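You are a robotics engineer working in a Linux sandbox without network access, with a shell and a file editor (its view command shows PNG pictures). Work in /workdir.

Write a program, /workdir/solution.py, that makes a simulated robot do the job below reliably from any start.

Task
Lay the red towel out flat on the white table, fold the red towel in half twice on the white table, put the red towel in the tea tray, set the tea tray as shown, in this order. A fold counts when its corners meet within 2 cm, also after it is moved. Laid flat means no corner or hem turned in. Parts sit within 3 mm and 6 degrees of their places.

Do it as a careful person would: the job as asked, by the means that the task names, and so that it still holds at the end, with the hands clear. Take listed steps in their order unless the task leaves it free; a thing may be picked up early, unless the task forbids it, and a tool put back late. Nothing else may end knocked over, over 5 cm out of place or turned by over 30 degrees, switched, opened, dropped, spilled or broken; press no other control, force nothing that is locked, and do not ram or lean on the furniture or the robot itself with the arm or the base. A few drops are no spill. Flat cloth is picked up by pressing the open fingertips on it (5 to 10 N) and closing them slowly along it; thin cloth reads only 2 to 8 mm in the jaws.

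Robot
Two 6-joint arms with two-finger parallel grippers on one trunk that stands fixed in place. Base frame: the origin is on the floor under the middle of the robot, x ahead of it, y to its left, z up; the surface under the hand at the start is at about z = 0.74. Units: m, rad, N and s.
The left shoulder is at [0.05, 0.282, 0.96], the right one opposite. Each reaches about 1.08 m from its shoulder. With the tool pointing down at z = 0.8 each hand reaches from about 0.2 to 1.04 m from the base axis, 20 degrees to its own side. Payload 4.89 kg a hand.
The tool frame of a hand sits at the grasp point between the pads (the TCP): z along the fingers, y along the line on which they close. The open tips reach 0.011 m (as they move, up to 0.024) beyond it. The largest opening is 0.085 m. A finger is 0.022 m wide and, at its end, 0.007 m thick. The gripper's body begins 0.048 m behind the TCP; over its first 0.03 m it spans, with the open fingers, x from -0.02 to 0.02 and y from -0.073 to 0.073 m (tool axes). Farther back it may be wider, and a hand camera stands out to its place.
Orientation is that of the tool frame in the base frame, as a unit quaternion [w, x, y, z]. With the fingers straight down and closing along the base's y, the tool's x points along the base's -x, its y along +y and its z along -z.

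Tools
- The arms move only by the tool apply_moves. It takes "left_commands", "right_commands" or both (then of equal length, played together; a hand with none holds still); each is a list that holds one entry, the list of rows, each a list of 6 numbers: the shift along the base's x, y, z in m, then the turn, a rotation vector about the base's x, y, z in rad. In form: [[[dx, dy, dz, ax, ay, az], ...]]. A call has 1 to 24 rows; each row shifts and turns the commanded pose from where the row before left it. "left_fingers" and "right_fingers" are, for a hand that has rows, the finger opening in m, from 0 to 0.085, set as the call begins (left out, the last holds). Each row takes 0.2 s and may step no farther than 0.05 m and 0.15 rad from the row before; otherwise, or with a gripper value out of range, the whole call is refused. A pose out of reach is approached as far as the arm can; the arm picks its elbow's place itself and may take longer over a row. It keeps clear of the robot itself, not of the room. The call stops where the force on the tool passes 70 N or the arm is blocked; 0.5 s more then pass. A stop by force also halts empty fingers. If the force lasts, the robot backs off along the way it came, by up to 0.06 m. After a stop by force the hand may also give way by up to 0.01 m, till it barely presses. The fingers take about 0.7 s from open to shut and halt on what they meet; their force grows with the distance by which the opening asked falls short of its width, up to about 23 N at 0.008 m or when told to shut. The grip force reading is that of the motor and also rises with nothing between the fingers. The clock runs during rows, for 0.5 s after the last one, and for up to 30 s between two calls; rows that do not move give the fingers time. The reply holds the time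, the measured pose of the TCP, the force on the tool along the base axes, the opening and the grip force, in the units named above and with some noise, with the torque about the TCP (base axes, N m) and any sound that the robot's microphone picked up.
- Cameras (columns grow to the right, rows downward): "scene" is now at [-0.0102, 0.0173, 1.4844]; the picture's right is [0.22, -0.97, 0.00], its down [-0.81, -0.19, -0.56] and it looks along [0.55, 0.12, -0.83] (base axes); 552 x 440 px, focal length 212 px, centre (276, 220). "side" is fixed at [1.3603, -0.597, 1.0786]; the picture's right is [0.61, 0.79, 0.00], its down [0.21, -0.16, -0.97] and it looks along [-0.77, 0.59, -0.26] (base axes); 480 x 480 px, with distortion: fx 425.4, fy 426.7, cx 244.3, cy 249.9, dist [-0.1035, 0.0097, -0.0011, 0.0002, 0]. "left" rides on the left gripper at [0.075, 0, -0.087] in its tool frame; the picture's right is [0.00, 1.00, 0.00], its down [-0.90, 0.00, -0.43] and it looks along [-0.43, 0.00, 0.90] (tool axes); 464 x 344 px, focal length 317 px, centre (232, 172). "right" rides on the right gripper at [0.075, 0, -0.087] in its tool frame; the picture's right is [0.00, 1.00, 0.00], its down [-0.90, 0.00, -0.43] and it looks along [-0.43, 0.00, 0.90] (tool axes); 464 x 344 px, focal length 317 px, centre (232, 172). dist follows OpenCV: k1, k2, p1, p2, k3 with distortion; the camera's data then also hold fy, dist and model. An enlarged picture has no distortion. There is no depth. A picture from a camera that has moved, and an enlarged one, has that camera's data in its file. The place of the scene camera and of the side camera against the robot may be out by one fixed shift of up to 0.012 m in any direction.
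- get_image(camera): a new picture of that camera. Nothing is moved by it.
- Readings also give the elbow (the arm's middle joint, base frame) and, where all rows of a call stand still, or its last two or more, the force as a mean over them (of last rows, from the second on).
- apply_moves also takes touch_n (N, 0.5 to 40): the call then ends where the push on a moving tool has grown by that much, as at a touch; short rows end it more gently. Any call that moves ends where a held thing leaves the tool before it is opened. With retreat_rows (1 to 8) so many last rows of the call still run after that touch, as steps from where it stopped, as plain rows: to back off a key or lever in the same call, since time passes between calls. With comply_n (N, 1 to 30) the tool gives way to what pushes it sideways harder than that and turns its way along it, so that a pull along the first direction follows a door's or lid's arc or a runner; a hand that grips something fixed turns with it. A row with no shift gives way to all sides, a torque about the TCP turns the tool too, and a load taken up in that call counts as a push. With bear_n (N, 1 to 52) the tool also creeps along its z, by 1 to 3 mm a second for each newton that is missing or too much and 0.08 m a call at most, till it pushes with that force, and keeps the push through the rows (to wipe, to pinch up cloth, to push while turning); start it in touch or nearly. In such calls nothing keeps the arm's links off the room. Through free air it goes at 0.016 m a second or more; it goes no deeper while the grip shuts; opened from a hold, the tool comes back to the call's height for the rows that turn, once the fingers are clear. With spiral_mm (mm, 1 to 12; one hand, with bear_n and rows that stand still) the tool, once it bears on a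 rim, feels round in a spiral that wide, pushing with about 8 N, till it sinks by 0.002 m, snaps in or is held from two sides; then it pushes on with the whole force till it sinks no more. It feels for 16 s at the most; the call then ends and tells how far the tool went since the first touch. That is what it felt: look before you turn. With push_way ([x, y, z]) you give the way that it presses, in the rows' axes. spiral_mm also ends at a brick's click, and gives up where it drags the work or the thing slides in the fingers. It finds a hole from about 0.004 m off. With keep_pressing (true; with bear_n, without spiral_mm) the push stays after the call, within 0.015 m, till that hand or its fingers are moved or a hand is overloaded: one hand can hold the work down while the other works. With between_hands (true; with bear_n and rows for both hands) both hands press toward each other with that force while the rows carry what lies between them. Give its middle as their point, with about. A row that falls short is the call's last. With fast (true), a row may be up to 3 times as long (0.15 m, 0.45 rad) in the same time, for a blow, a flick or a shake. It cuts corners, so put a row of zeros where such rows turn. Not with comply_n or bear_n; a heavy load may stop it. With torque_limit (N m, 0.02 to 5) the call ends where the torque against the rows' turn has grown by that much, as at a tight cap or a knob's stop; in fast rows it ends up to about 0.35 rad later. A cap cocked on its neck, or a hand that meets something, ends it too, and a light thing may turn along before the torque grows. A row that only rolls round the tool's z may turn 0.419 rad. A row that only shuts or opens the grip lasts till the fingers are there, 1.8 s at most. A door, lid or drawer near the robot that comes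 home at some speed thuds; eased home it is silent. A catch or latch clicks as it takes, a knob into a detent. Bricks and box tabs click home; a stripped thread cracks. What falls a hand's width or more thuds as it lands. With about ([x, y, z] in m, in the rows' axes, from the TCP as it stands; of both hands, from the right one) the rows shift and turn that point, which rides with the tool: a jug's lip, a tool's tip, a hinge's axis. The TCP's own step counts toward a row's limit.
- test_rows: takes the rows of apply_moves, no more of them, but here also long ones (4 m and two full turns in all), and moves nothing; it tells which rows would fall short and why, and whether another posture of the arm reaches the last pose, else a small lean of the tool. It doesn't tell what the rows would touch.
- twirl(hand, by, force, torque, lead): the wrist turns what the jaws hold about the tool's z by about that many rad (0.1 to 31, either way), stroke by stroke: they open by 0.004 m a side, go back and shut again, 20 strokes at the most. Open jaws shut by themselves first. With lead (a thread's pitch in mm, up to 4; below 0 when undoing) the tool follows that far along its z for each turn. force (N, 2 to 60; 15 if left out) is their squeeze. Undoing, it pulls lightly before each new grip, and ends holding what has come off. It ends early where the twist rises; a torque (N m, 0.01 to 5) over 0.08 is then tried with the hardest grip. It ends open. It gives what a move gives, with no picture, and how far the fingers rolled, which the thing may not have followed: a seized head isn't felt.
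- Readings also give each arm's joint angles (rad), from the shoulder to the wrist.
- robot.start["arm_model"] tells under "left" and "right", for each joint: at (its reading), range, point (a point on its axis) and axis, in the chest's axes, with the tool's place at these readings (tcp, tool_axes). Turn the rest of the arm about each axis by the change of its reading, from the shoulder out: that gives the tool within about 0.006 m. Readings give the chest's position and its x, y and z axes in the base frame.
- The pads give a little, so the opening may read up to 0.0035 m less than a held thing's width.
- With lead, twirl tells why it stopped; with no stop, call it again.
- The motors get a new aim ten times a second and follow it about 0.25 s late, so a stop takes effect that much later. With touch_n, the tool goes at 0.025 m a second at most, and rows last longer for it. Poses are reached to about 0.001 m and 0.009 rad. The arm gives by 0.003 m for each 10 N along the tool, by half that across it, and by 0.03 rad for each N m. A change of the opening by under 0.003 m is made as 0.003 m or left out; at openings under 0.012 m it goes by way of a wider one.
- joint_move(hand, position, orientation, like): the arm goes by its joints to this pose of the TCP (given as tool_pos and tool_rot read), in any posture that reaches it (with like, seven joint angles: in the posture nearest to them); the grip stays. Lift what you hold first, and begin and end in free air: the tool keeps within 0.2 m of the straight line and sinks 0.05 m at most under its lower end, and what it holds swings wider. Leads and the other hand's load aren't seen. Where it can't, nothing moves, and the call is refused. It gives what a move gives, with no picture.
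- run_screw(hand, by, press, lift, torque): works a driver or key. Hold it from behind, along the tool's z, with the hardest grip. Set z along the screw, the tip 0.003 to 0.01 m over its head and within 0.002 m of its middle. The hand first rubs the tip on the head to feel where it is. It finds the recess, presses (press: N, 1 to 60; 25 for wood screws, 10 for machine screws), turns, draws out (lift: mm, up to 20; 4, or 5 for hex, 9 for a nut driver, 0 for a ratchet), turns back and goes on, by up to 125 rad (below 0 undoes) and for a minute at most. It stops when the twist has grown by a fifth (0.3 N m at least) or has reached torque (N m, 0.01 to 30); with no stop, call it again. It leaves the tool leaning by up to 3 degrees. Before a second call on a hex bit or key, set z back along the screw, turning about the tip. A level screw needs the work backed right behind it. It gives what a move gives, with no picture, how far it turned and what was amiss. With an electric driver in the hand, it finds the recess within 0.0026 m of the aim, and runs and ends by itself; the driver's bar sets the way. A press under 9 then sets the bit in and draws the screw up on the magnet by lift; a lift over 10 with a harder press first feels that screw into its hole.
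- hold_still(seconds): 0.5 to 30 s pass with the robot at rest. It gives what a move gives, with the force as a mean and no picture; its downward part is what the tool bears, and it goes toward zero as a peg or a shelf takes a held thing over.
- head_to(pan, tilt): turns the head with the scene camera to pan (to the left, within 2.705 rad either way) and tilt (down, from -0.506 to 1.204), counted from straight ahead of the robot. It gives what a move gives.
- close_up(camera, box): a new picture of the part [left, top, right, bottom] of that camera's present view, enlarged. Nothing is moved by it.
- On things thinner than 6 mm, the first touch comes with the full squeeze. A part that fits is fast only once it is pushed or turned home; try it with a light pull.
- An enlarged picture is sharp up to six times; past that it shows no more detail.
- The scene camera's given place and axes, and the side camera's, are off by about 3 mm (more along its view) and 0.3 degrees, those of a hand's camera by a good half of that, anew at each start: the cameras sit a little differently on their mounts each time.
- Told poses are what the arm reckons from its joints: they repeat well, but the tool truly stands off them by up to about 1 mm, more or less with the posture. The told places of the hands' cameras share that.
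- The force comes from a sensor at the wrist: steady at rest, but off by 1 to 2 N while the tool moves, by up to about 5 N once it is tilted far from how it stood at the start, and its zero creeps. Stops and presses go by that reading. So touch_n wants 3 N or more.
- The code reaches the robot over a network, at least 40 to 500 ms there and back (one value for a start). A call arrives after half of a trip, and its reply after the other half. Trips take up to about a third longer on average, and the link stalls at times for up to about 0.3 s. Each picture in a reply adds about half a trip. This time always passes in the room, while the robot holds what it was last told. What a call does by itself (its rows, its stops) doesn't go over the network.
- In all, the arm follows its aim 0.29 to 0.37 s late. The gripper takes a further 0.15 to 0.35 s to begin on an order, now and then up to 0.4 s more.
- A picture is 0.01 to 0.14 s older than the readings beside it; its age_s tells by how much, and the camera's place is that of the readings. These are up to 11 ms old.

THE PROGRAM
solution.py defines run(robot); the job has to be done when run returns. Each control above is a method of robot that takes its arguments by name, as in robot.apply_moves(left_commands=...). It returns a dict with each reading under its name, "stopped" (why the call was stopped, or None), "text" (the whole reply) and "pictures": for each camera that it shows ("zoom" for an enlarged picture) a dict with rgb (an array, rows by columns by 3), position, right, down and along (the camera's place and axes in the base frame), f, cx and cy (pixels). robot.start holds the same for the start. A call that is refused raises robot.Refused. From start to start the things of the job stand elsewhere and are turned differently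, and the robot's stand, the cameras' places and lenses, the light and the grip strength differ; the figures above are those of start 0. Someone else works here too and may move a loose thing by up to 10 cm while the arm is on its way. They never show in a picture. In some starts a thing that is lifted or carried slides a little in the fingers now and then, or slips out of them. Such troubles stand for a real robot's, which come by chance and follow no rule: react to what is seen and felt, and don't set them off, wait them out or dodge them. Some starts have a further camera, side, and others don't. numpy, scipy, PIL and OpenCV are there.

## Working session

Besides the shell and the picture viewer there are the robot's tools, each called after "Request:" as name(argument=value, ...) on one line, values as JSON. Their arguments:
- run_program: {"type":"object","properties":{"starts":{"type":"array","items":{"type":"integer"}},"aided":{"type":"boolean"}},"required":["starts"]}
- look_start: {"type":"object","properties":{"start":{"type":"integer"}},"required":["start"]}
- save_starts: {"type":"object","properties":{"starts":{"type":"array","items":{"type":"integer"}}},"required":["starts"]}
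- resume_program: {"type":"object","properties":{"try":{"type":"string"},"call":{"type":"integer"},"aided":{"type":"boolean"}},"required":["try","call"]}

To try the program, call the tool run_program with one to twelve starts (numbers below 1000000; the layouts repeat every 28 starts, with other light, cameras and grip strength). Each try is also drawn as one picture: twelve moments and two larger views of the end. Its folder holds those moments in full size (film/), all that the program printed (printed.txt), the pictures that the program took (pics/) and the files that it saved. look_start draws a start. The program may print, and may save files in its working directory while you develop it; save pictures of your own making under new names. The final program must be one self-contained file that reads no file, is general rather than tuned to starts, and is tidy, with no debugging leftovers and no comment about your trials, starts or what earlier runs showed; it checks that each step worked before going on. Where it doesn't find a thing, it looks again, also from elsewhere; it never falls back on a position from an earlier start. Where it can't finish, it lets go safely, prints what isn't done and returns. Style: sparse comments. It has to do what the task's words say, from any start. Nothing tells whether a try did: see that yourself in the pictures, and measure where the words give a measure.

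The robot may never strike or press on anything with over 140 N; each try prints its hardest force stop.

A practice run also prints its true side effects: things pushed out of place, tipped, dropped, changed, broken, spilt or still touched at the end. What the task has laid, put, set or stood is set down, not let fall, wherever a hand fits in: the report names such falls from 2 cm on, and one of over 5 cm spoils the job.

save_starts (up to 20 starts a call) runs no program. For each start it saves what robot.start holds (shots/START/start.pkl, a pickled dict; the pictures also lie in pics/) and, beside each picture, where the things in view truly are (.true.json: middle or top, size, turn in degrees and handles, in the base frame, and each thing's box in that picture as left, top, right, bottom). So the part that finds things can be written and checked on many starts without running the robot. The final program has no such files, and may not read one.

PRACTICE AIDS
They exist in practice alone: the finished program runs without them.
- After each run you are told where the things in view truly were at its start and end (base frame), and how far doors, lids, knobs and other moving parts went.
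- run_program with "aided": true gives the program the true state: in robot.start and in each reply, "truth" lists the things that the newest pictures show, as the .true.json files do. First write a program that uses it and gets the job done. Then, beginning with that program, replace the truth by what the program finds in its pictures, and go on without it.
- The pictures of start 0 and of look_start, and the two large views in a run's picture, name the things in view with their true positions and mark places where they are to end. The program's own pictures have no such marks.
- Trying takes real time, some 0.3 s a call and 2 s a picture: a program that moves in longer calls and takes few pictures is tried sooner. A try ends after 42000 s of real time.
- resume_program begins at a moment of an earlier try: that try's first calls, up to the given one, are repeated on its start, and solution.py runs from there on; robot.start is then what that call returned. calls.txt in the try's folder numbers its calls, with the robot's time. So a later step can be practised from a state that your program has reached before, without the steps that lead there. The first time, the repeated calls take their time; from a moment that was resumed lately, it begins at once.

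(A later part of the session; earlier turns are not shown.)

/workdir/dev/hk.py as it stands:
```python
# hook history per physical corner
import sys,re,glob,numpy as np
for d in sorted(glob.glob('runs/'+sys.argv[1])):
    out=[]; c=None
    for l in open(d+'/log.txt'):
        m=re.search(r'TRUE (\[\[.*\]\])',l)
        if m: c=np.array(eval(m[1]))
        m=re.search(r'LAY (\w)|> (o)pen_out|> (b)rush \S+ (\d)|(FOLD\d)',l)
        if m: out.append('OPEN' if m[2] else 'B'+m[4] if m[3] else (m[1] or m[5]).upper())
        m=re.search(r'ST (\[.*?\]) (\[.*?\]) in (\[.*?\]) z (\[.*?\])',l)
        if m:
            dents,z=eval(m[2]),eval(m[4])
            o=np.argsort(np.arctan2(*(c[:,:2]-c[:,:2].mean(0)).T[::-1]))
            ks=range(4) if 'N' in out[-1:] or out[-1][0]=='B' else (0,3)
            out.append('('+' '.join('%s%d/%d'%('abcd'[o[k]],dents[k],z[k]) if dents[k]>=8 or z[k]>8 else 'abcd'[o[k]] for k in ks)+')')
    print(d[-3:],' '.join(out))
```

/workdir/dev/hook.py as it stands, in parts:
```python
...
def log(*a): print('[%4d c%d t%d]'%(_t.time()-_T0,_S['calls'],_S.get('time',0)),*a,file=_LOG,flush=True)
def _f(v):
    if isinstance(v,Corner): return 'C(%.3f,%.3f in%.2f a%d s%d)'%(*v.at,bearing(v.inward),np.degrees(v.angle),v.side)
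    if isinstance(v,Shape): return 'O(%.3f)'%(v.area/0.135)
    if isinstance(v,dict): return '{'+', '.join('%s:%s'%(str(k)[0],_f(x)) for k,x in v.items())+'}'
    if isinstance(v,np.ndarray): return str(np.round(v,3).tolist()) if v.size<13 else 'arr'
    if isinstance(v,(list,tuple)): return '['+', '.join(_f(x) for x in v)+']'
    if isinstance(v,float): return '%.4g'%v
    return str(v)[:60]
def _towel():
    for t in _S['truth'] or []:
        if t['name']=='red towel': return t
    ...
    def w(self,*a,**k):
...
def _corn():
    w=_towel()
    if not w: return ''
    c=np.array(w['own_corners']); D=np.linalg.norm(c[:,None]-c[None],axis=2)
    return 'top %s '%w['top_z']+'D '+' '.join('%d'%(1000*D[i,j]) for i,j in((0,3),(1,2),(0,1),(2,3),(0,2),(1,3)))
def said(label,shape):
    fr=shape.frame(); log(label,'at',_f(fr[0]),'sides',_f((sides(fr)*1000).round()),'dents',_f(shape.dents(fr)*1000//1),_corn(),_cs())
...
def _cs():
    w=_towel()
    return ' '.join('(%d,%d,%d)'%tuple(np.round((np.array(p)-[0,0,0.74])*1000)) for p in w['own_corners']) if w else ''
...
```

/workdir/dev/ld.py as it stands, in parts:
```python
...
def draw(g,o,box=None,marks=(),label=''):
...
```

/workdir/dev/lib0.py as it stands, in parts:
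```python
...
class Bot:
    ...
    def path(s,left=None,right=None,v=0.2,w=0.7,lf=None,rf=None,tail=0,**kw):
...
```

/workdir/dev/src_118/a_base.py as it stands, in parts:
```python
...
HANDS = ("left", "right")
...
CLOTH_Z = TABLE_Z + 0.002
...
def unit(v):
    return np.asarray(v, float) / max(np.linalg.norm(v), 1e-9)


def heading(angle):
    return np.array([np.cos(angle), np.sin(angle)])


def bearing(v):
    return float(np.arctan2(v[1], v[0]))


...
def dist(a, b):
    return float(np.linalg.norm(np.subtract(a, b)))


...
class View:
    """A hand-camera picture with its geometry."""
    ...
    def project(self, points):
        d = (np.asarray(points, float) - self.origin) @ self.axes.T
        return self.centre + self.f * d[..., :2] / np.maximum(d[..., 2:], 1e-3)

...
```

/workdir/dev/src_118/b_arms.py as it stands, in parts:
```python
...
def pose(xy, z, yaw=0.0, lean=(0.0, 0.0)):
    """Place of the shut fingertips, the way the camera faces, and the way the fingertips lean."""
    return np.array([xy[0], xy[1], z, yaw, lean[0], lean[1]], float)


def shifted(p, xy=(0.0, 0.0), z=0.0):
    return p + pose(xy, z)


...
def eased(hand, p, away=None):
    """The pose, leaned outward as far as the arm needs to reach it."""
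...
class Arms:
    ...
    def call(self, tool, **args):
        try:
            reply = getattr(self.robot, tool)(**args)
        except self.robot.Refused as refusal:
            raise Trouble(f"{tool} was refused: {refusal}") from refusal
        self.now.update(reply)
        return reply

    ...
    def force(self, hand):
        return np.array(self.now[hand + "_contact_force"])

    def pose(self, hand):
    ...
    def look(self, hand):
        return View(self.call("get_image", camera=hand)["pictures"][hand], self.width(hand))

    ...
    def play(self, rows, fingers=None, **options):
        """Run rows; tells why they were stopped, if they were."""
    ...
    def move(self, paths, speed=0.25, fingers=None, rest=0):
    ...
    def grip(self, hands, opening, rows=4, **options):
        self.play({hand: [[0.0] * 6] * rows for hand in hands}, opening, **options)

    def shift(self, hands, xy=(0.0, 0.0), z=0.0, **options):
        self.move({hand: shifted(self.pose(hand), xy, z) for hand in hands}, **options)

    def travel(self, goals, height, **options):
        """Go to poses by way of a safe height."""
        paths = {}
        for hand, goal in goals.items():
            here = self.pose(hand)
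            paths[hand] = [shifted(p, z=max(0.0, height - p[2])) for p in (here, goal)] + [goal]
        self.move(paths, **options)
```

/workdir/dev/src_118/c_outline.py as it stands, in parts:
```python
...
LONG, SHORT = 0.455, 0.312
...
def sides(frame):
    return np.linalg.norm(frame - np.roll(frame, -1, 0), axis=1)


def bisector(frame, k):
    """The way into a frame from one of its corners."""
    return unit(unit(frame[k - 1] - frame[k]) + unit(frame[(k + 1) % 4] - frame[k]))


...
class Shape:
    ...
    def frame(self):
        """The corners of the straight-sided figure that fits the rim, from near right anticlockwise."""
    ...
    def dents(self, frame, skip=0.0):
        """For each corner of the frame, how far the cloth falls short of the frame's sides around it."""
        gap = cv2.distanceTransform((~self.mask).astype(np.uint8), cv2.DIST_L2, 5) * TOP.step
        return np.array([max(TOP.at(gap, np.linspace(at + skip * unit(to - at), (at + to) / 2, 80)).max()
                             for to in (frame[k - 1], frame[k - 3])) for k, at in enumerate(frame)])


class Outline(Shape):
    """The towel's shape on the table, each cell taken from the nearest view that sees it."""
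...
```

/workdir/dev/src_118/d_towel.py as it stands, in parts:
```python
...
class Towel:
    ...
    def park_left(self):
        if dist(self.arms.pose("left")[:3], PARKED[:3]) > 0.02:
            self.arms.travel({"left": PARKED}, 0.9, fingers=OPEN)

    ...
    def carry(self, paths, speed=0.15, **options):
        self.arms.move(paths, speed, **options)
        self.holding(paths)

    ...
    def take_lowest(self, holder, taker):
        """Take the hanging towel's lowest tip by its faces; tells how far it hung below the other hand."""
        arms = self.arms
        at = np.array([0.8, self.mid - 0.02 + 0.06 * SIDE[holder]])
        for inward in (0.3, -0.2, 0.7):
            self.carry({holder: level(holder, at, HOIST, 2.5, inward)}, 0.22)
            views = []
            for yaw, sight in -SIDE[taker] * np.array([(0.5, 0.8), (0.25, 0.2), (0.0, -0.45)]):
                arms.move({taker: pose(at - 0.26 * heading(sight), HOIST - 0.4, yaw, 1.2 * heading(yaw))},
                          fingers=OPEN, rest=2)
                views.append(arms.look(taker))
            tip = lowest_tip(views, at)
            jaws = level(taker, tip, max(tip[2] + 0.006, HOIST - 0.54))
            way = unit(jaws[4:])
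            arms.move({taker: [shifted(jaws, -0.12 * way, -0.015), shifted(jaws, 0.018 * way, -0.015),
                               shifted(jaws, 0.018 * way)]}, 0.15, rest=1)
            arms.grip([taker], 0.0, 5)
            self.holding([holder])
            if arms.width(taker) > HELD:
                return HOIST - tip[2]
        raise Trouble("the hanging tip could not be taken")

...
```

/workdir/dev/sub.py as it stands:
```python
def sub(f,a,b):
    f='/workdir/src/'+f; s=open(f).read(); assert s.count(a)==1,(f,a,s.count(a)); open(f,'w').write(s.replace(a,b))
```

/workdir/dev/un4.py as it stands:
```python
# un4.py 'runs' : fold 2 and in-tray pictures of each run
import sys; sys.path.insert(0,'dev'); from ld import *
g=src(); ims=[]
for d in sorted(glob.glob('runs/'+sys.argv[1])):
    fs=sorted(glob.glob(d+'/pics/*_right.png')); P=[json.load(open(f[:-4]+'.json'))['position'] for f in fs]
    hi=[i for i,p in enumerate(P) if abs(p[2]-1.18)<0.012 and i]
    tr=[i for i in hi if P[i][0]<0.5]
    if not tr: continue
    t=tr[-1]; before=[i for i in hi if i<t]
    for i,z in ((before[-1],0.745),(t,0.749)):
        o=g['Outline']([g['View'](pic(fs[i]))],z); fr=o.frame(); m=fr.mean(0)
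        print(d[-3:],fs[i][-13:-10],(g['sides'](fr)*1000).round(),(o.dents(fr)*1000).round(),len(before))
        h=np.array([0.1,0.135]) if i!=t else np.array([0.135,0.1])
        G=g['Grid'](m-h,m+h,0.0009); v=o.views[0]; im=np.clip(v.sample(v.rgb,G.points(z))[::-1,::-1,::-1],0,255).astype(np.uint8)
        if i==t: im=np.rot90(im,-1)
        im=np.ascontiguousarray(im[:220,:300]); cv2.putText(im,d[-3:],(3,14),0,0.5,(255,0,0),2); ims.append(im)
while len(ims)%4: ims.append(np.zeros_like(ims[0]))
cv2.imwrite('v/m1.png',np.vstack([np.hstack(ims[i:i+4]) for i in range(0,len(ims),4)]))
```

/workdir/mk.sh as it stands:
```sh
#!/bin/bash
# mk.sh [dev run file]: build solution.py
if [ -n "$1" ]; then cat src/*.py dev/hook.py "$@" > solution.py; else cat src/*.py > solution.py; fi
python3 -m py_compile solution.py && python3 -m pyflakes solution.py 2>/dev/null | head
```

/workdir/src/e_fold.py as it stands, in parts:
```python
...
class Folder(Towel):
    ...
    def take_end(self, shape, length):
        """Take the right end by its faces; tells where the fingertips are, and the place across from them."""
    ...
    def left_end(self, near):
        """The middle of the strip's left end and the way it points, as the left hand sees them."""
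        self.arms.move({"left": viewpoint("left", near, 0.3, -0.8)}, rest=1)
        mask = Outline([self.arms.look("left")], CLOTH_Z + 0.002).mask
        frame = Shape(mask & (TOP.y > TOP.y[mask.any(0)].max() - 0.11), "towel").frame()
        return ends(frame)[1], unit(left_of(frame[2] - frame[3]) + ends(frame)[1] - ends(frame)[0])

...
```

```bash
cd /workdir && for s in 250 251 252 253 254 256; do echo -n "$s: "; ls runs/119_start$s/pics/*.png | xargs -n1 basename | sed 's/.png//; s/_right/r/; s/_left/l/' | sed -n 5,45p | tr '\n' ' '; echo; done
```

```text
250: 002r 005r 007r 018l 021l 023l 034r 037r 040r 054l 056l 073r 075l 076r 079l 080r 100r 102l 103r 118r 120l 121r 130r 137l 145r 148r 151r 153r 155r 157r 159r 162r 170r 182r 186r 188r 190r 192r 194r 196r 200r 
251: 002r 004r 007r 017l 020l 022l 033r 036r 038r 051l 054l 070r 072l 073r 076l 077r 097r 099l 100r 115r 117l 118r 126r 134l 142r 145r 147r 150r 152r 154r 156r 159r 167r 179r 183r 185r 187r 189r 191r 193r 197r 
252: 002r 004r 007r 017l 020l 022l 033r 036r 038r 051l 054l 070r 072l 073r 076l 077r 085r 101r 103l 104r 106l 107r 126r 129l 130r 132l 133r 147r 149l 150r 153l 154r 172r 174l 175r 189r 191l 192r 200r 207l 214r 
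253: 002r 004r 007r 017l 020l 022l 033r 036r 038r 051l 055l 058l 060l 071r 073r 075r 087l 090l 105r 107l 108r 110l 111r 131r 133l 134r 148r 150l 151r 159r 166l 174r 177r 179r 182r 184r 186r 188r 190r 198r 211r 
254: 002r 005r 007r 018l 021l 023l 034r 037r 039r 053l 055l 072r 074l 075r 078l 079r 100r 102l 103r 118r 120l 121r 129r 136l 145r 148r 150r 152r 154r 157r 159r 161r 169r 182r 185r 187r 189r 192r 194r 196r 199r 
256: 002r 004r 007r 017l 020l 022l 033r 036r 038r 051l 054l 070r 072r 084l 086l 089l 099r 101r 103r 115l 118l 120l 123l 132r 134r 136r 147l 149l 163r 165l 166r 168l 169r 188r 190l 191r 204r 207l 208r 215r 222l 
```

```bash
cd /workdir && ls -la --time-style=+%H:%M dev/r1[0-9].py dev/r[5-9].py dev/hk.py; for f in r13 r14 r15 r16; do echo "== $f"; cat dev/$f.py | cut -c1-200; done; grep -l "bear_n=\(1[0-9]\|2[0-9]\|3[0-9]\|4[0-9]\)" runs/*/solution.py dev/*.py 2>/dev/null | head -20
```

```text
-rw-r--r-- 1 agent agent  859 04:08 dev/hk.py
-rw-r--r-- 1 agent agent  228 01:16 dev/r10.py
-rw-r--r-- 1 agent agent  770 21:42 dev/r11.py
-rw-r--r-- 1 agent agent   33 01:56 dev/r12.py
-rw-r--r-- 1 agent agent  749 03:09 dev/r13.py
-rw-r--r-- 1 agent agent 2234 03:19 dev/r14.py
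-rw-r--r-- 1 agent agent 1948 07:03 dev/r15.py
-rw-r--r-- 1 agent agent  938 21:42 dev/r16.py
-rw-r--r-- 1 agent agent  698 00:32 dev/r17.py
-rw-r--r-- 1 agent agent  399 14:23 dev/r18.py
-rw-r--r-- 1 agent agent  698 15:13 dev/r19.py
-rw-r--r-- 1 agent agent  645 22:23 dev/r5.py
-rw-r--r-- 1 agent agent 1184 22:06 dev/r6.py
-rw-r--r-- 1 agent agent  613 00:29 dev/r7.py
-rw-r--r-- 1 agent agent  190 00:57 dev/r8.py
-rw-r--r-- 1 agent agent  403 00:43 dev/r9.py
== r13
def run(robot):
    arms,t=setup(robot,EDGE)
    here={h:arms.pose(h) for h in HANDS}; gap=here['left'][1]-here['right'][1]
    length=SHORT-0.016-0.7*DIAGONAL.inset
    for yaw,lx in TRIALS:
        paths={h:drape(pose((1.0,t.mid+0.012+SIDE[h]*gap/2),CLOTH_Z+0.008,SIDE[h]*-yaw,(lx,0.35*(h=='left'))),X,length,1.0-0.66-length) for h in HANDS}
        t.carry({h:shifted(p[0],z=0.05) for h,p in paths.items()},0.15,rest=4)
        zm(t,'scene',(0.68,t.mid,0.9),0.3,'h%.1f_%.1f'%(yaw,lx))
        t.carry(paths,0.13)
        zm(t,'scene',(0.82,t.mid,0.75),0.3,'e%.1f_%.1f'%(yaw,lx)); log(_corn())
        t.carry({h:shifted(p[-1],(-0.1,0),0.3) for h,p in paths.items()},0.15)
EDGE=-0.331; TRIALS=[(1.57,0.3),(1.0,0.3),(2.7,0.3),(1.57,0.0),(2.2,0.3)]
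== r14
import random as _r
def _depths(shape):
    w=_towel()
    if not w: return ''
    c=np.array(w['own_corners']); fr=shape.frame()
    ins=cv2.distanceTransform(shape.mask.astype(np.uint8),cv2.DIST_L2,5)
    _,idx=optimize.linear_sum_assignment(np.linalg.norm(fr[:,None]-c[None,:,:2],axis=2))
    c=c[idx]
    return 'in %s z %s d %s'%(TOP.at(ins,c[:,:2]).round().astype(int).tolist(),((c[:,2]-0.74)*1000).round().astype(int).tolist(),(sides(c)*1000).astype(int).tolist())
def far(self,yaw,length):
    self.trail({hand: pose((1.0, self.mid + 0.012), CLOTH_Z + 0.008, SIDE[hand] * -yaw,
                           (0.3, 0.35 * (hand == "left"))) for hand in HANDS}, 1, length, 1.0 - 0.67 - length)
    self.arms.grip(HANDS, 0.03, 3)
    self.arms.shift(HANDS, 0.02 * X, 0.07)
def lay(self,corners,shape,side,over=False):
    if side>0:
        yaw=_r.choice([2.3,2.75]); self.take(corners,shape,DIAGONAL); log('LAY far',yaw); far(self,yaw,SHORT-0.016-0.7*DIAGONAL.inset)
    elif over:
        self.take(corners,shape,SQUARE); log('LAY over'); far(self,np.pi/2,SHORT-0.04)
    else:
        self.take(corners,shape,SQUARE); log('LAY near'); self.lay_by_near_hem()
    self.held_side=1 if over else side
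Towel.lay_by_hem=lay
def lay_flat(self):
    hint=None; nears=0
    for k in range(7):
        try:
            shape=self.survey(); over=False
            if shape.area>0.65*LONG*SHORT:
                shape=self.inspect(shape); fr=shape.frame(); de=shape.dents(fr)
                good=de[[0,3]].max()<0.009 and sides(fr)[3]>LONG-0.027
                log('ST',(sides(fr)*1000).round().astype(int).tolist(),(de*1000).astype(int).tolist(),_depths(shape),'G' if good else 'b')
                if self.is_flat(shape): log('DONE',k); return shape
                over=not good and _r.random()<0.55
                self.held_side=1 if good or over else -1
            hem=self.best_hem(shape,shape.corners(widest=2.6))
            if hem: self.lay_by_hem(hem[0],shape,hem[1],over)
            else: self.open_out(shape,hint)
            hint=None
        except Trouble as trouble:
            log('! ',trouble); hint=self.let_go()
Towel.lay_flat=lay_flat
def run(robot):
    arms=Arms(robot); t=Folder(arms); t.lay_flat(); log('END')
== r15
_pl=Arms.play
def _pl2(self,rows,fingers=None,**o):
    r=_pl(self,rows,fingers,**o)
    if o.get('bear_n')==4: log('bear',_f(self.pose('right')[:3]),_f(self.force('right')),r)
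    return r
Arms.play=_pl2
def run(robot):
    arms,t=setup(robot,EDGE)
    shape=t.close_view(np.array([0.81,EDGE+0.2])); said('SLID',shape)
    shape=t.slide_out(shape,LONG)
    length=LONG; end=ends(shape.frame())[1]
    _e=ends
    globals()['ends']=lambda f:tuple(p+OFF*X for p in _e(f))
    end=end+OFF*X; at=t.take_end(shape); log('w',arms.width('right'))
    clamped,way=length-dist(at,end),unit(end-at)
    end=end-way*(end[1]-t.edge-length/2-0.035)
    def over(back,up,lean,dx=0.0,roll=0.0):
        return pose(end-back*way+dx*X,CLOTH_Z+up,bearing(way)-np.pi/2-dx/0.2,lean*way+roll*X)
    free,half,last=length-clamped,length/2,clamped+0.006
    t.carry({"right":[over(free,0.02,1.35),over(free-0.04,0.07,0.9),over(free-0.12,0.14,0.4)]},0.1)
    end,way=t.left_end(end); end=end+0.003*X; arms.move({"left":t.park()}); log('clamped',clamped)
    top=over(half,half-clamped-0.01,-0.1)
    V={'base':[(0.15,0.12,-0.6),(last+0.04,0.06,-0.8),(last,0.035,-0.8),(last,0.012,-0.8)],
       'side':[(0.15,0.12,-0.6,0.03),(last+0.02,0.075,-0.8,0.055),(last+0.005,0.045,-0.8,0.04),(last,0.012,-0.8,0)],
       'flat':[(0.15,0.12,-0.7),(last+0.02,0.07,-1.1),(last+0.005,0.035,-1.15),(last,0.012,-1.15)],
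       'steep':[(0.15,0.12,-0.1),(last+0.02,0.07,-0.2),(last+0.005,0.035,-0.3),(last,0.012,-0.4)]}
    for n in TRIALS:
        v=[over(*w) for w in V[n]]
        t.carry({'right':[top]+v[:2]},0.1); zm(t,CAM,(*(end-0.07*way),0.78),0.12,n+'1',260)
        t.carry({'right':v[2]},0.1); zm(t,CAM,(*(end-0.07*way),0.78),0.12,n+'2',260)
        t.carry({'right':v[3]},0.06); zm(t,CAM,(*(end-0.07*way),0.78),0.12,n+'3',260); log(n,_corn())
        t.carry({'right':[over(0.15,0.12,-0.6),top]},0.1)
EDGE=-0.281; OFF=0.038; TRIALS=['base','flat','steep','base']; CAM='side'
== r16

_ca=Towel.carry
ZOOM=[None]
def _ca2(self,paths,*a,**k):
    _ca(self,paths,*a,**k)
    if ZOOM[0]:
        p=self.arms.pose('right'); c=(p[0],p[1],max(0.79,p[2]-0.06)) if p[2]>0.8 else (p[0],p[1]+ZOOM[1][1],0.78)
        if p[2]<0.8: c=(p[0]+ZOOM[1][0],c[1],c[2])
        if p[2]>0.97: c=(p[0],p[1],p[2]-0.12)
        zm(self,'side',c,0.19 if p[2]>0.97 else 0.13,ZOOM[0],260)
Towel.carry=_ca2
def Z(n,dx=0,dy=0): ZOOM[:]=[n,(dx,dy)]
def run(robot):
    arms,t=setup(robot,EDGE)
    shape=t.close_view(np.array([0.81,EDGE+0.2])); said('SLID',shape)
    Z('f2',0,-0.06); shape=t.fold_crosswise(shape); zm(t,'side',(*shape.middle,0.76),0.13,'folded',260)
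    Z('settle',0,0.1); shape=t.settle(shape); zm(t,'side',(*shape.middle,0.76),0.13,'settled',260)
    Z('put',-0.1,0); mid=np.array([0.403,EDGE+0.143]); t.put_in(shape,mid,0.0,TRAY_FLOOR+0.002)
    shape=t.close_view(mid); zm(t,'side',(*shape.middle,0.76),0.13,'in',260)
EDGE=-0.281
runs/048_start109/solution.py
```

```bash
cd /workdir && grep -n "brush\|ST \|FOLD" runs/113_start245/log.txt | cut -c1-200; cat > dev/r23.py <<'E'
def tipz(t,label):
    t.arms.call('get_image',camera='right'); w=_towel()
    log(label,_cs(),'top',w['top_z'])
    return np.array(w['own_corners'])
def iron(t,frame,k,newtons,rows,stop):
    arms=t.arms; inward=bisector(frame,k)
    end=eased('right',pose(frame[k],CLOTH_Z+0.006,bearing(-inward)+np.pi/2))
    a=shifted(end,0.04*inward)
    arms.travel({'right':shifted(a,z=0.03)},0.8,fingers=0.0); arms.move({'right':a},0.08)
    arms.grip(['right'],0.0,6,bear_n=5)
    arms.play({'right':[[0,0,0.0045,0,0,0]]+[[*(-inward*(0.04-stop)/6),0,0,0,0]]*6})
    arms.grip(['right'],0.0,rows,bear_n=newtons); log('F',_f(arms.force('right')),_f(arms.pose('right')[:3]))
    arms.shift(['right'],z=0.1,rest=3)
def run(robot):
    arms=Arms(robot); t=Folder(arms); t.edge=-0.281; t.mid=t.edge+LONG/2+0.022
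    shape=Outline([arms.look(h) for h in HANDS]); frame=shape.frame(); log(_f(frame))
    t.park_left()
    tipz(t,'start')
    for n,rows,stop in TR:
        iron(t,frame,1,n,rows,stop); tipz(t,'iron %d N %d rows stop %.3f'%(n,rows,stop))
TR=[(10,10,0.017),(30,10,0.017),(45,24,0.017),(45,24,0.009)]
E
./mk.sh dev/r23.py
```

```text
34:[1299 c96 t258] ST [304, 446, 228, 449] [17, 3, 0, 2] in [8, 0, 28, 0] z [1, 25, 2, 1] d [280, 435, 193, 433] b
42:[1471 c114 t307] ST [265, 450, 274, 452] [4, 3, 3, 15] in [0, 20, 0, 5] z [1, 2, 4, 1] d [233, 436, 232, 439] b
50:[1626 c132 t355] ST [272, 449, 260, 453] [14, 3, 2, 4] in [7, 0, 7, 0] z [1, 2, 3, 1] d [225, 447, 220, 438] b
58:[1763 c150 t403] ST [261, 447, 264, 454] [5, 4, 1, 2] in [0, 29, 0, 0] z [1, 2, 3, 1] d [215, 429, 234, 454] G
66:[1936 c172 t456] ST [317, 451, 315, 453] [1, 13, 2, 3] in [0, 10, 0, 0] z [1, 13, 1, 1] d [300, 435, 311, 455] G
67:[1936 c172 t456] > brush O(1.063) 1
70:[1982 c182 t479] ST [315, 448, 314, 452] [2, 2, 2, 2] in [0, 6, 0, 0] z [1, 18, 1, 1] d [304, 444, 310, 456] FLAT
74:[2094 c197 t524] FOLD1 at [0.737, -0.263] sides [159.0, 455.0, 156.0, 447.0] dents [1.0, 8.0, 4.0, 1.0] top 0.76 D 446 457 2 22 456 447 (888,188,5) (886,189,4) (886,-268,1) (878,-258,20)
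75:[2257 c217 t578] FOLD2 at [0.732, -0.254] sides [162.0, 230.0, 164.0, 231.0] dents [8.0, 2.0, 5.0, 4.0] top 0.762 D 13 21 4 21 20 13 (893,-31,2) (892,-27,1) (892,-33,22) (880,-33,4)
```

Request:
resume_program(try="113_start245", call=182, aided=true)

```text
start 245: the program crashed; ended at 532 s after 24 calls; force stops 0; side effects: none; picture: runs/121_start245/film.png
truly, at the start (base frame, m): red towel middle [0.93, -0.049, 0.768], its own corners [[0.955, -0.044, 0.741], [1.036, -0.049, 0.741], [0.87, -0.022, 0.755], [0.772, -0.105, 0.743]], 17% lying open; white table top [0.87, 0.085, 0.74], turned 0.0 degrees; tea tray top [0.395, -0.138, 0.744], turned 0.0 degrees; glass holder middle [0.256, 0.102, 0.755], turned 150.0 degrees; gold-rimmed tea glass middle [0.294, 0.191, 0.78], turned -2.0 degrees; glass holder middle [0.354, 0.097, 0.755], turned -174.0 degrees; gold-rimmed tea glass middle [0.366, 0.175, 0.78], turned 15.0 degrees; glass holder middle [0.433, 0.098, 0.755], turned 5.0 degrees; gold-rimmed tea glass middle [0.451, 0.185, 0.78], turned 31.0 degrees; sugar shaker middle [0.54, 0.175, 0.772], turned 125.0 degrees; hex nut middle [0.642, 0.51, 0.809], turned 89.0 degrees; hex nut middle [0.686, 0.508, 0.809], turned 93.0 degrees; tea tray leaflet middle [0.45, 0.332, 0.873], turned 0.0 degrees; hex nut middle [0.64, 0.543, 0.809], turned 90.0 degrees; upholstery button middle [0.52, 0.5, 0.806], turned 90.0 degrees; hex nut middle [0.686, 0.545, 0.809], turned 92.0 degrees
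truly, at the end (base frame, m): red towel middle [0.852, -0.054, 0.741], its own corners [[0.998, 0.176, 0.741], [0.687, 0.169, 0.741], [0.709, -0.288, 0.741], [1.014, -0.265, 0.758]], 99% lying open; white table top [0.87, 0.085, 0.74], turned 0.0 degrees; tea tray top [0.395, -0.138, 0.744], turned 0.0 degrees; glass holder middle [0.256, 0.102, 0.755], turned 150.0 degrees; gold-rimmed tea glass middle [0.294, 0.191, 0.78], turned -2.0 degrees; glass holder middle [0.354, 0.097, 0.755], turned -174.0 degrees; gold-rimmed tea glass middle [0.366, 0.175, 0.78], turned 15.0 degrees; glass holder middle [0.433, 0.098, 0.755], turned 5.0 degrees; gold-rimmed tea glass middle [0.451, 0.185, 0.78], turned 31.0 degrees; sugar shaker middle [0.54, 0.175, 0.772], turned 125.0 degrees; tea tray leaflet middle [0.45, 0.332, 0.873], turned 0.0 degrees; button press lever middle [0.375, 0.582, 1.125], turned to -0.0 degrees (shut 0.0, open 80.0); purple t-shirt middle [1.346, -0.089, 0.79], its own corners (two of the hem, then the upper outer ends) [[1.304, 0.069, 0.788], [1.396, 0.067, 0.789], [1.447, -0.036, 0.789], [1.246, -0.032, 0.789]], the middle of its top edge [1.35, 0.094, 0.781], 29% lying open; folded purple t-shirt middle [1.341, -0.073, 0.769], turned 1.0 degrees; upholstery button middle [0.52, 0.5, 0.806], turned 90.0 degrees; folded purple t-shirt middle [1.348, -0.055, 0.749], turned -1.0 degrees
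truly, parts that move: button press lever turns from 0 (shut) to 80 (open) degrees: -0 at the start, -0 to -0 on the way, -0 at the end; button press ram slides from 0 (shut) to 42 (open) mm: 0 at the start, 0 to 0 on the way, 0 at the end
Traceback (most recent call last):
  File "solution.py", line 1726, in run
    iron(t,frame,1,n,rows,stop); tipz(t,'iron %d N %d rows stop %.3f'%(n,rows,stop))
    ~~~~^^^^^^^^^^^^^^^^^^^^^^^
  File "solution.py", line 1719, in iron
    arms.shift(['right'],z=0.1,rest=3)
    ~~~~~~~~~~^^^^^^^^^^^^^^^^^^^^^^^^
  File "solution.py", line 262, in shift
    self.move({hand: shifted(self.pose(hand), xy, z) for hand in hands}, **options)
    ~~~~~~~~~^^^^^^^^^^^^^^^^^^^^^^^^^^^^^^^^^^^^^^^^^^^^^^^^^^^^^^^^^^^^^^^^^^^^^^
  File "solution.py", line 248, in move
    raise Trouble(f"the {hand} hand fell short")
<run_path>.Trouble: the right hand fell short
```

```bash
cd /workdir && cat runs/121*/log.txt | cut -c1-200
```

```text
[1362 c2 t480] [[0.698, -0.281], [1.013, -0.273], [0.999, 0.175], [0.685, 0.171]]
[1365 c4 t486] start (998,176,1) (688,173,1) (700,-283,1) (1004,-268,18) top 0.758
[1387 c9 t499] F [-2.2, -0.4, 9.4] [1.005, -0.26, 0.743]
[1391 c11 t502] iron 10 N 10 rows stop 0.017 (998,176,1) (688,173,1) (700,-283,1) (1006,-267,18) top 0.758
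[1411 c16 t513] F [-6.7, -0.3, 29.4] [1.008, -0.26, 0.743]
[1416 c18 t515] iron 30 N 10 rows stop 0.017 (998,176,1) (688,172,1) (703,-285,1) (1009,-267,18) top 0.758
[1447 c23 t529] F [-9.0, -0.8, 43.0] [1.01, -0.26, 0.742]
```

```bash
cd /workdir && cat > dev/un5.py <<'E'
# un5.py run:"149 150" ... : small top views of picture groups
import sys; sys.path.insert(0,'dev'); from ld import *
g=src(); ims=[]
for a in sys.argv[1:]:
    if ':' in a: run,a=a.split(':'); d=glob.glob('runs/'+run)[0]
    fs=[glob.glob(d+'/pics/%03d_*.png'%int(k))[0] for k in a.split(',')]
    o=g['Outline']([g['View'](pic(x)) for x in fs],0.743)
    im=draw(g,o,((0.63,-0.36),(1.08,0.24)),label=d[-3:]+' '+a)
    ims.append(cv2.resize(im,(400,300),interpolation=cv2.INTER_AREA))
while len(ims)%4: ims.append(np.zeros_like(ims[0]))
cv2.imwrite('v/m1.png',np.vstack([np.hstack(ims[i:i+4]) for i in range(0,len(ims),4)]))
E
python3 dev/un5.py 119_start257:54 73,75,76 99,102,103 121,124,125 119_start258:51 51,63 80 100
```

```text
(no output)
```

View /workdir/v/m1.png

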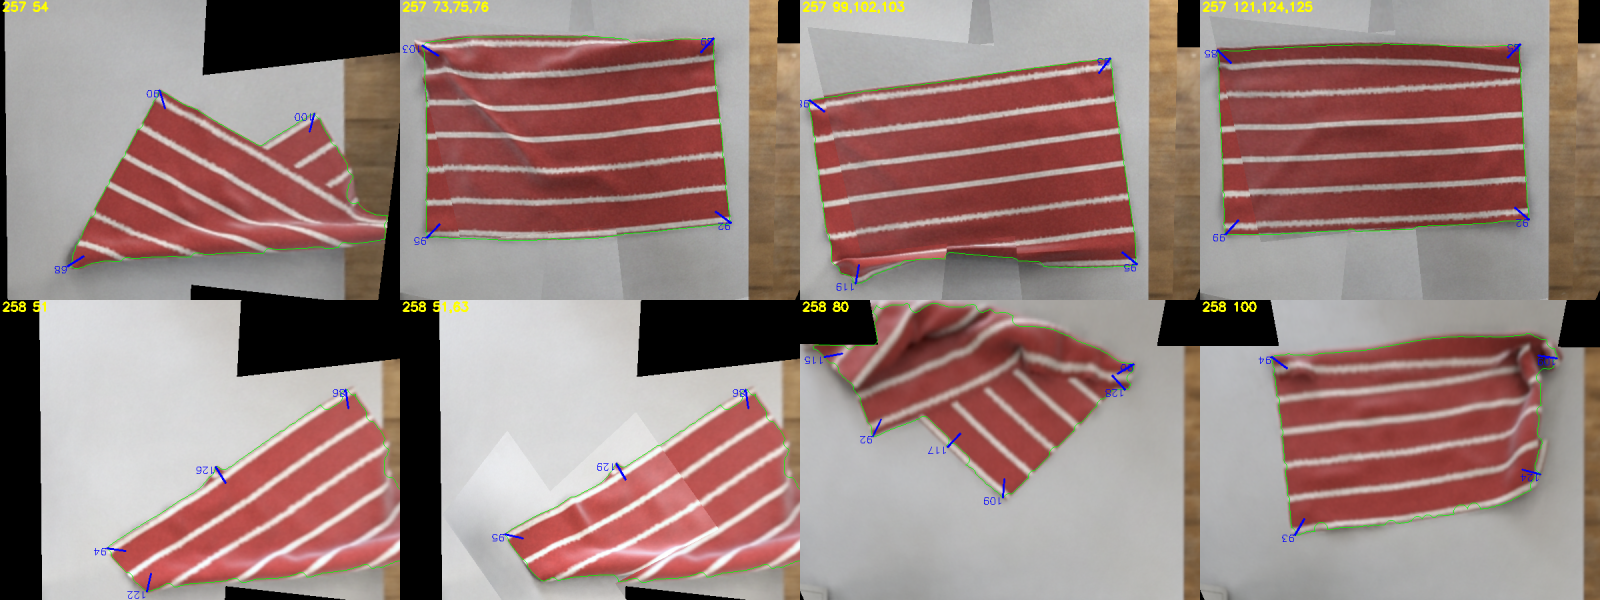

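```bash
cd /workdir && cat > dev/e15.py <<'E'
import sys; sys.path.insert(0,'dev'); from ld import *
g=src(); globals().update(g)
def O(run,*ks): return Outline([View(pic(glob.glob(f'runs/{run}/pics/{k:03d}_*.png')[0])) for k in ks])
for run,ks in (('119_start257',(73,75,76)),('119_start252',(70,72,73)),('119_start250',(73,75,76))):
    o=O(run,*ks); fr=o.frame(); print(run,(sides(fr)*1000).round(),(o.dents(fr)*1000).round(),o.area/LONG/SHORT)
E
python3 dev/e15.py; sed -n 60,110p runs/119_start257/calls.txt | tr '\n' ';'; cat dev/dg.py
```

```text
119_start257 [283. 429. 316. 456.] [ 5.  6. 11. 12.] 0.9286630036630037
119_start252 [288. 432. 294. 447.] [31.  9.  3.  6.] 0.8953014933784164
119_start250 [275. 428. 290. 458.] [6. 9. 4. 9.] 0.8863764440687516
60 155.9 s apply_moves;61 157.8 s apply_moves;62 164.4 s apply_moves;63 166.5 s apply_moves;64 170.1 s apply_moves;65 172.1 s apply_moves;66 175.1 s apply_moves;67 180.8 s apply_moves;68 182.4 s apply_moves;69 184.1 s apply_moves;70 186.3 s apply_moves;71 188.4 s apply_moves;72 190.2 s apply_moves;73 191.7 s apply_moves;74 196.2 s apply_moves;75 196.5 s get_image;76 201.1 s apply_moves;77 201.6 s get_image;78 202.2 s get_image;79 206.1 s apply_moves;80 206.5 s get_image;81 207.8 s get_image;82 210.9 s apply_moves;83 212.8 s apply_moves;84 219.4 s apply_moves;85 220.8 s apply_moves;86 224.4 s apply_moves;87 226.7 s apply_moves;88 229.3 s apply_moves;89 234.3 s apply_moves;90 236.6 s apply_moves;91 238.0 s apply_moves;92 242.7 s apply_moves;93 243.1 s get_image;94 247.6 s apply_moves;95 248.0 s get_image;96 248.6 s get_image;97 252.2 s apply_moves;98 252.6 s get_image;99 253.9 s get_image;100 257.1 s apply_moves;101 258.9 s apply_moves;102 262.5 s apply_moves;103 264.0 s apply_moves;104 267.6 s apply_moves;105 270.0 s apply_moves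;106 273.0 s apply_moves;107 278.8 s apply_moves;108 280.4 s apply_moves;109 282.0 s apply_moves;110 284.3 s apply_moves;# outline drawings made at left_view
import sys,glob,re
out=[]
for d in sorted(glob.glob('runs/'+sys.argv[1])):
    import cv2
    fs=sorted(glob.glob(d+'/o_*_1.png'))
    for f in fs:
        im=cv2.imread(f)
        if im[30:45,230:300].max()<10 and im[100:200,10:40].mean()>60: out.append(f)
print(' '.join(out))
```

```bash
cd /workdir && ls runs/119_start257/film; cat runs/119_start257/printed.txt; python3 - <<'E'
import cv2,numpy as np
d='runs/119_start257/pics/'
ims=[cv2.imread(d+f+'.png') for f in ('073_right','079_left','080_right','099_right','102_left','103_right')]
cv2.imwrite('v/m1.png',np.vstack([np.hstack(ims[:3]),np.hstack(ims[3:])]))
E
```

```text
00_0s.png
01_27s.png
02_70s.png
03_95s.png
04_141s.png
05_186s.png
06_263s.png
07_329s.png
08_465s.png
09_585s.png
10_763s.png
11_807s.png
Trying again: the tea glass is not where it was
Done.
```

View /workdir/v/m1.png

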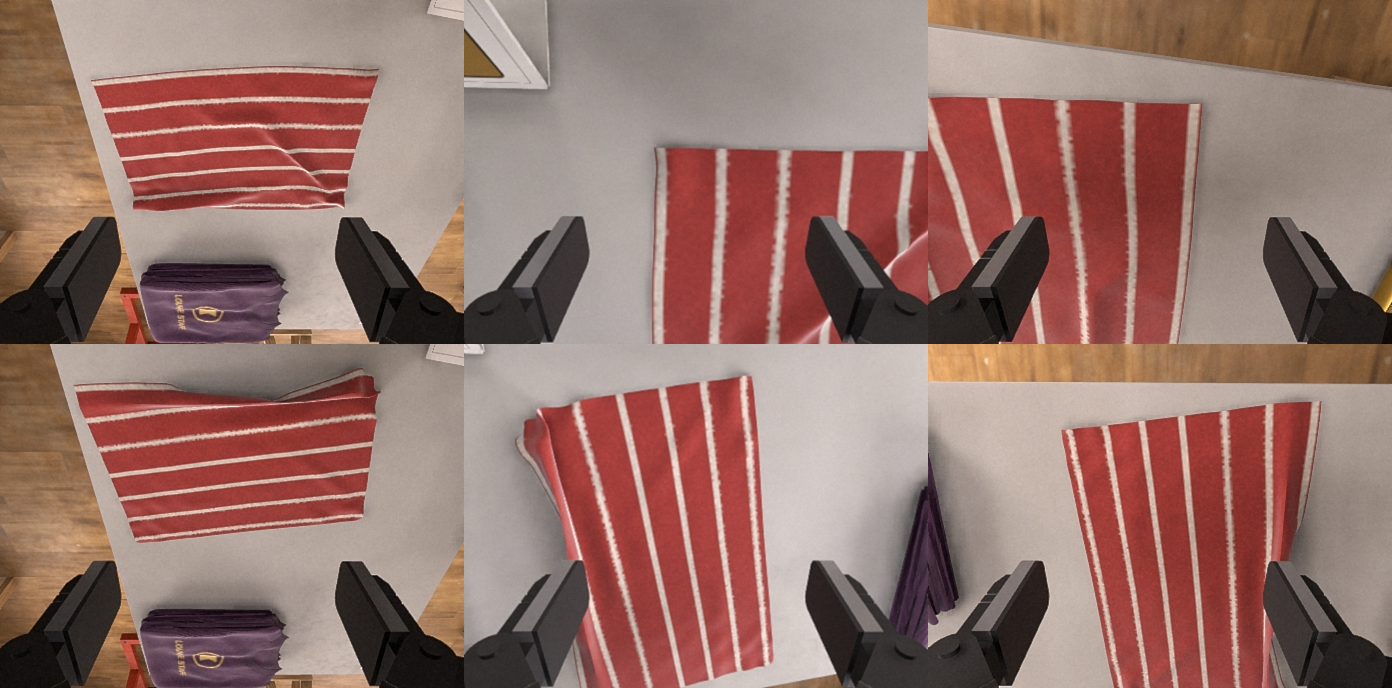

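```bash
cd /workdir && python3 dev/un4.py '113*' > /dev/null; python3 - <<'E'
import cv2
im=cv2.imread('/workdir/v/m1.png'); cv2.imwrite('/workdir/v/m1.png',cv2.resize(im,None,fx=0.75,fy=0.75,interpolation=cv2.INTER_AREA))
E
python3 dev/ly.py '113*'; for n in 10[5-9] 11[0-2]; do python3 dev/mi.py "${n}*" | grep FOLD | sed 's/.*\(.\{75\}\)$/\1/'; done
```

```text
layers bottom..top:   F2 across | F2 along | IN across | IN along | z | D
A 113_start238     4   4  -6  -2 |  -1  -1   1   2 |   7  -1  -3  -4 |  -7  -1   3   6 |   5   5   6  16 |  13  20
A 113_start240     1   3  -3  -1 |   2   0  -2   0 |   8   0  -5  -3 |  -4   0   2   2 |   5   7   8   9 |   7  15
A 113_start241     2   4  -2  -4 |   0   0   0  -2 |   6   0   0  -4 |  -5   1   1   2 |   5   7   9  11 |  11  14
A 113_start242     1   6  -3  -4 |  -2   0   1   0 |   2   3   0  -6 |  -5  -1   2   4 |   5   6   8  11 |  11  13
A 113_start244    -7  -2   4   4 |   3   3  -1  -5 |   6   0  -2  -4 |  -5   1   4   1 |   5   8   9  11 |  15  13
A 113_start246     7   5  -4  -7 |   2  -5   2   0 |  10   0   0  -9 |  -6  -1   4   4 |   5   6   7  10 |  15  22
A 113_start248     6   5  -3  -7 |   3   0   1  -3 |   8   0   0  -8 |  -4   0   2   2 |   5   9  12  16 |  18  20
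A mean             2   4  -2  -3 |   1   0   0  -1 |   7   0  -1  -5 |  -5   0   3   3 |   5   7   8  12 |  13  17
A sd               4   2   3   4 |   2   2   1   2 |   2   1   2   2 |   1   1   1   2 |   0   1   2   3 |   3   4
B 113_start239    -5   1   3   0 |   3  -1   0  -2 |  -6  -1   4   4 |  -2   0   2   0 |   5   6   8  10 |   9  11
B 113_start243     0   2   0   0 |   0  -2   2   0 |  -4  -6   4   5 |  -2   1   2   0 |   5   6   5   7 |   5  11
B 113_start245     3   4  -9   3 |   4   0  -2  -2 |   4   2 -10   4 |  -1   2  -7   6 |   5   6   8  10 |  22  18
B 113_start247     3   0  -1  -2 |   2  -8   4   2 |  -4  -7   6   5 |  -2  -4   4   1 |   5   7   5   7 |  11  15
B 113_start249     2  -1   0   0 |   2  -6   2   2 |   2  -5   2   2 |  -5  -2   4   3 |   5   6   6   8 |   8   9
B mean             0   1  -2   0 |   2  -3   1   0 |  -2  -4   1   4 |  -2  -1   1   2 |   5   6   6   8 |  11  13
B sd               3   2   4   2 |   1   3   2   2 |   4   3   6   1 |   1   2   4   2 |   0   0   1   1 |   6   3
```

View /workdir/v/m1.png

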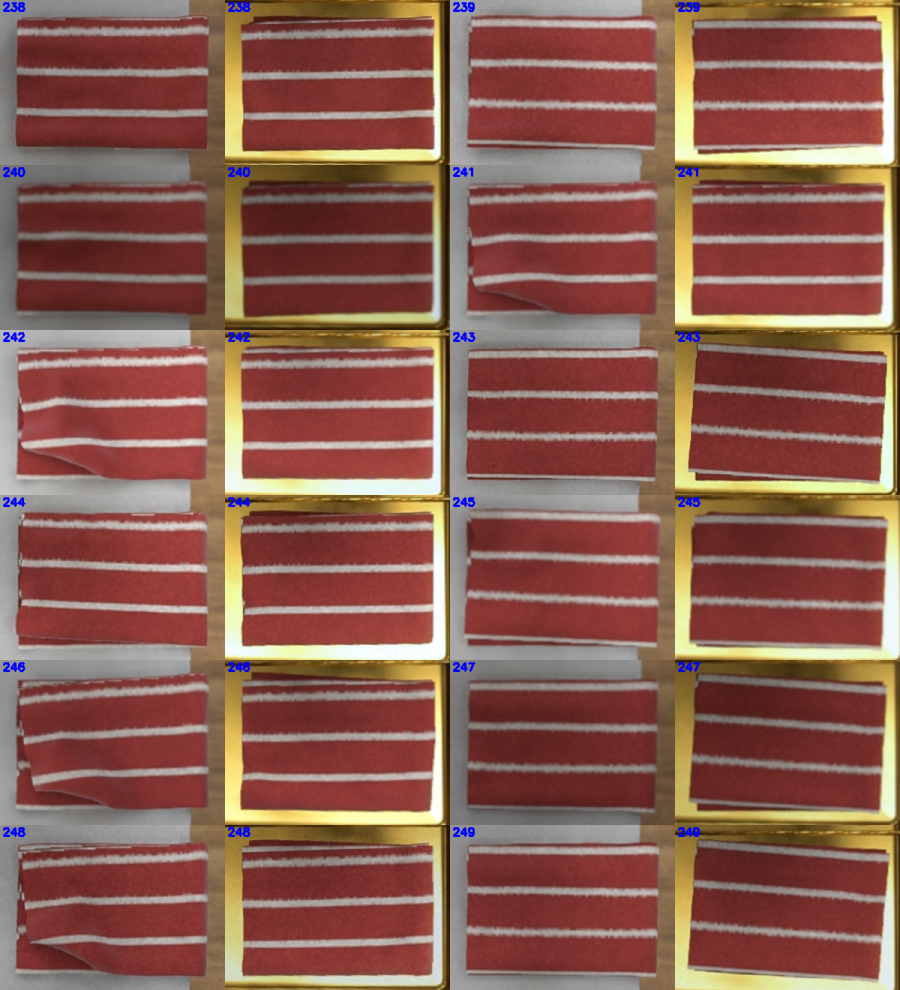

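```bash
cd /workdir && ls runs/113_start2{39,41,42,43,46,47,48}/pics/000_side.png; grep -n "FOLD" runs/113_start24[1237]/log.txt runs/113_start239/log.txt | cut -c1-120; grep -l "def zm" dev/*.py; grep -h -A8 "def zm" dev/*.py | head -12
```

```text
runs/113_start239/pics/000_side.png
runs/113_start241/pics/000_side.png
runs/113_start242/pics/000_side.png
runs/113_start243/pics/000_side.png
runs/113_start246/pics/000_side.png
runs/113_start247/pics/000_side.png
runs/113_start248/pics/000_side.png
runs/113_start241/log.txt:42:[1333 c112 t292] FOLD1 at [0.737, -0.312] sides [151.0, 457.0, 155.0, 457.0] dents [2.0, 1.
runs/113_start241/log.txt:43:[1510 c132 t345] FOLD2 at [0.739, -0.3] sides [160.0, 225.0, 144.0, 226.0] dents [1.0, 2.0,
runs/113_start242/log.txt:42:[1213 c111 t287] FOLD1 at [0.736, -0.259] sides [153.0, 457.0, 152.0, 457.0] dents [2.0, 2.
runs/113_start242/log.txt:43:[1387 c131 t339] FOLD2 at [0.734, -0.243] sides [160.0, 226.0, 145.0, 226.0] dents [1.0, 2.
runs/113_start243/log.txt:34:[ 988 c93 t213] FOLD1 at [0.734, -0.261] sides [157.0, 456.0, 156.0, 453.0] dents [1.0, 4.0
runs/113_start243/log.txt:35:[1158 c113 t260] FOLD2 at [0.744, -0.251] sides [154.0, 227.0, 161.0, 227.0] dents [4.0, 0.
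runs/113_start247/log.txt:34:[ 978 c93 t210] FOLD1 at [0.737, -0.257] sides [155.0, 456.0, 152.0, 449.0] dents [3.0, 5.0
runs/113_start247/log.txt:35:[1150 c113 t257] FOLD2 at [0.745, -0.249] sides [150.0, 226.0, 149.0, 225.0] dents [0.0, 1.
runs/113_start239/log.txt:34:[ 992 c93 t220] FOLD1 at [0.735, -0.259] sides [154.0, 455.0, 155.0, 454.0] dents [1.0, 1.0
runs/113_start239/log.txt:35:[1161 c113 t269] FOLD2 at [0.734, -0.249] sides [161.0, 224.0, 158.0, 224.0] dents [6.0, 3.
```

```bash
cd /workdir && python3 - <<'E'
import sys; sys.path.insert(0,'dev')
from sub import sub
sub('d_towel.py','for inward in (0.3, -0.2, 0.7):','for inward in (0.3, 0.65, 0.15):')
E
cat > dev/r24.py <<'E'
_V={}
def zm(t,cam,p,size,name,px=260):
    a=t.arms
    if cam not in _V: _V[cam]=View(a.call('get_image',camera=cam)['pictures'][cam])
    v=_V[cam]; u=v.project(np.array([p]))[0]; half=v.f*size/((np.array(p)-v.origin)@v.axes[2])
    r=a.call('close_up',camera=cam,box=[int(u[0]-half),int(u[1]-half),int(u[0]+half),int(u[1]+half)])
    _S['n']+=1; cv2.imwrite('z_%03d_%s.png'%(_S['n'],name),cv2.resize(np.asarray(r['pictures']['zoom']['rgb'])[...,::-1],(px,px),interpolation=cv2.INTER_AREA))
def lk(t,name):
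    _S['n']+=1; cv2.imwrite('z_%03d_%s.png'%(_S['n'],name),np.clip(t.arms.look('left').rgb[::-1,::-1,::-1],0,255).astype(np.uint8))
def run(robot):
    arms=Arms(robot); t=Folder(arms); t.edge=-0.282; t.mid=t.edge+LONG/2+0.022
    globals()['HEMWARD']=OFF
    shape=Outline([arms.look('right')],CLOTH_Z+0.002); said('SLID',shape)
    length=LONG
    at,end=t.take_end(shape,length)
    clamped,way=length-dist(at,end),unit(end-at)
    end=end-way*(end[1]-t.edge-length/2-0.035)
    def over(back,up,lean,dx=0.0,roll=0.0,yaw=0.0):
        return pose(end-back*way+dx*X,CLOTH_Z+up,bearing(way)-np.pi/2+yaw,lean*way+roll*X)
    free,half,last=length-clamped,length/2,clamped+0.009
    t.carry({"right":[over(free,0.02,1.35),over(free-0.04,0.07,0.9),over(free-0.12,0.14,0.4)]},0.1)
    end,way=t.left_end(end); end=end+OFF*X; log('clamped',clamped)
    arms.move({'left':pose(end+(-0.13,0.2),0.87,-1.35,0.95*heading(-1.35))})
    top=over(half,half-clamped-0.01,-0.1)
    V=variants(last)
    for i,n in enumerate(TRIALS):
        v=[top]+[over(*w) for w in V[n]]
        if i: t.carry({'right':[over(0.15,0.12,-0.6)]},0.1)
        for k,p in enumerate(v):
            t.carry({'right':p},0.1 if k<len(v)-1 else 0.06)
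            if k>=len(v)-4: lk(t,n+str(k))
        log(n,_corn())
def variants(last):
    return {'base':[(0.15,0.12,-0.6),(last+0.04,0.06,-0.8),(last,0.035,-0.8),(last,0.012,-0.8)],
       'side':[(0.15,0.12,-0.6,-0.03),(last+0.03,0.08,-0.8,-0.06),(last+0.005,0.045,-0.8,-0.035),(last,0.012,-0.8,0)],
       'steep':[(0.15,0.12,-0.1),(last+0.04,0.06,-0.2),(last+0.005,0.03,-0.3),(last,0.012,-0.6)],
       'low':[(0.19,0.09,-0.4),(0.13,0.045,-0.6),(last+0.04,0.025,-0.8),(last,0.012,-0.8)]}
OFF=0.025; TRIALS=['base','side','steep','low']
E
./mk.sh dev/r24.py; python3 dev/mock.py 2>&1 | tail -5
```

```text
  File "/workdir/solution.py", line 900, in take_end
    shape = self.slide_out(shape, length)
  File "/workdir/solution.py", line 888, in slide_out
    raise Trouble("the towel does not slide to the table's edge")
<run_path>.Trouble: the towel does not slide to the table's edge
```

```bash
cd /workdir && python3 dev/cl2.py "
for P in (pose((0.71,0.18),0.87,-1.35,0.95*heading(-1.35)),pose((0.8,0.14),0.9,-1.57,0.95*heading(-1.57)),pose((0.8,0.13),0.9,-1.57,0.7*heading(-1.57))): print(clear('left',P,-0.281))"
```

```text
('ok', (-33, 'w3'), (61, 'cam'), (78, 'cam'), [-0.2, 0.6, 0.0, 1.9, 2.5, 0.6, -1.5])
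('ok', (13, 'w1'), (124, 'grip'), (108, 'cam'), [-0.1, 0.8, 0.0, 1.3, 2.0, 0.6, -1.7])
('ok', (50, 'w1'), (135, 'grip'), (141, 'cam'), [-0.0, 0.7, 0.0, 1.3, 2.0, 0.9, -1.6])
```

```bash
cd /workdir && sed -i "s/pose(end+(-0.13,0.2),0.87,-1.35,0.95\*heading(-1.35))/pose((0.83,0.13),0.92,-1.57,0.95*heading(-1.57))/" dev/r24.py && python3 dev/cl2.py "print(clear('left',pose((0.83,0.13),0.92,-1.57,0.95*heading(-1.57)),-0.281))" && ./mk.sh dev/r24.py
```

```text
('ok', (42, 'w1'), (158, 'grip'), (128, 'cam'), [-0.1, 0.8, 0.0, 1.2, 1.9, 0.6, -1.7])
```

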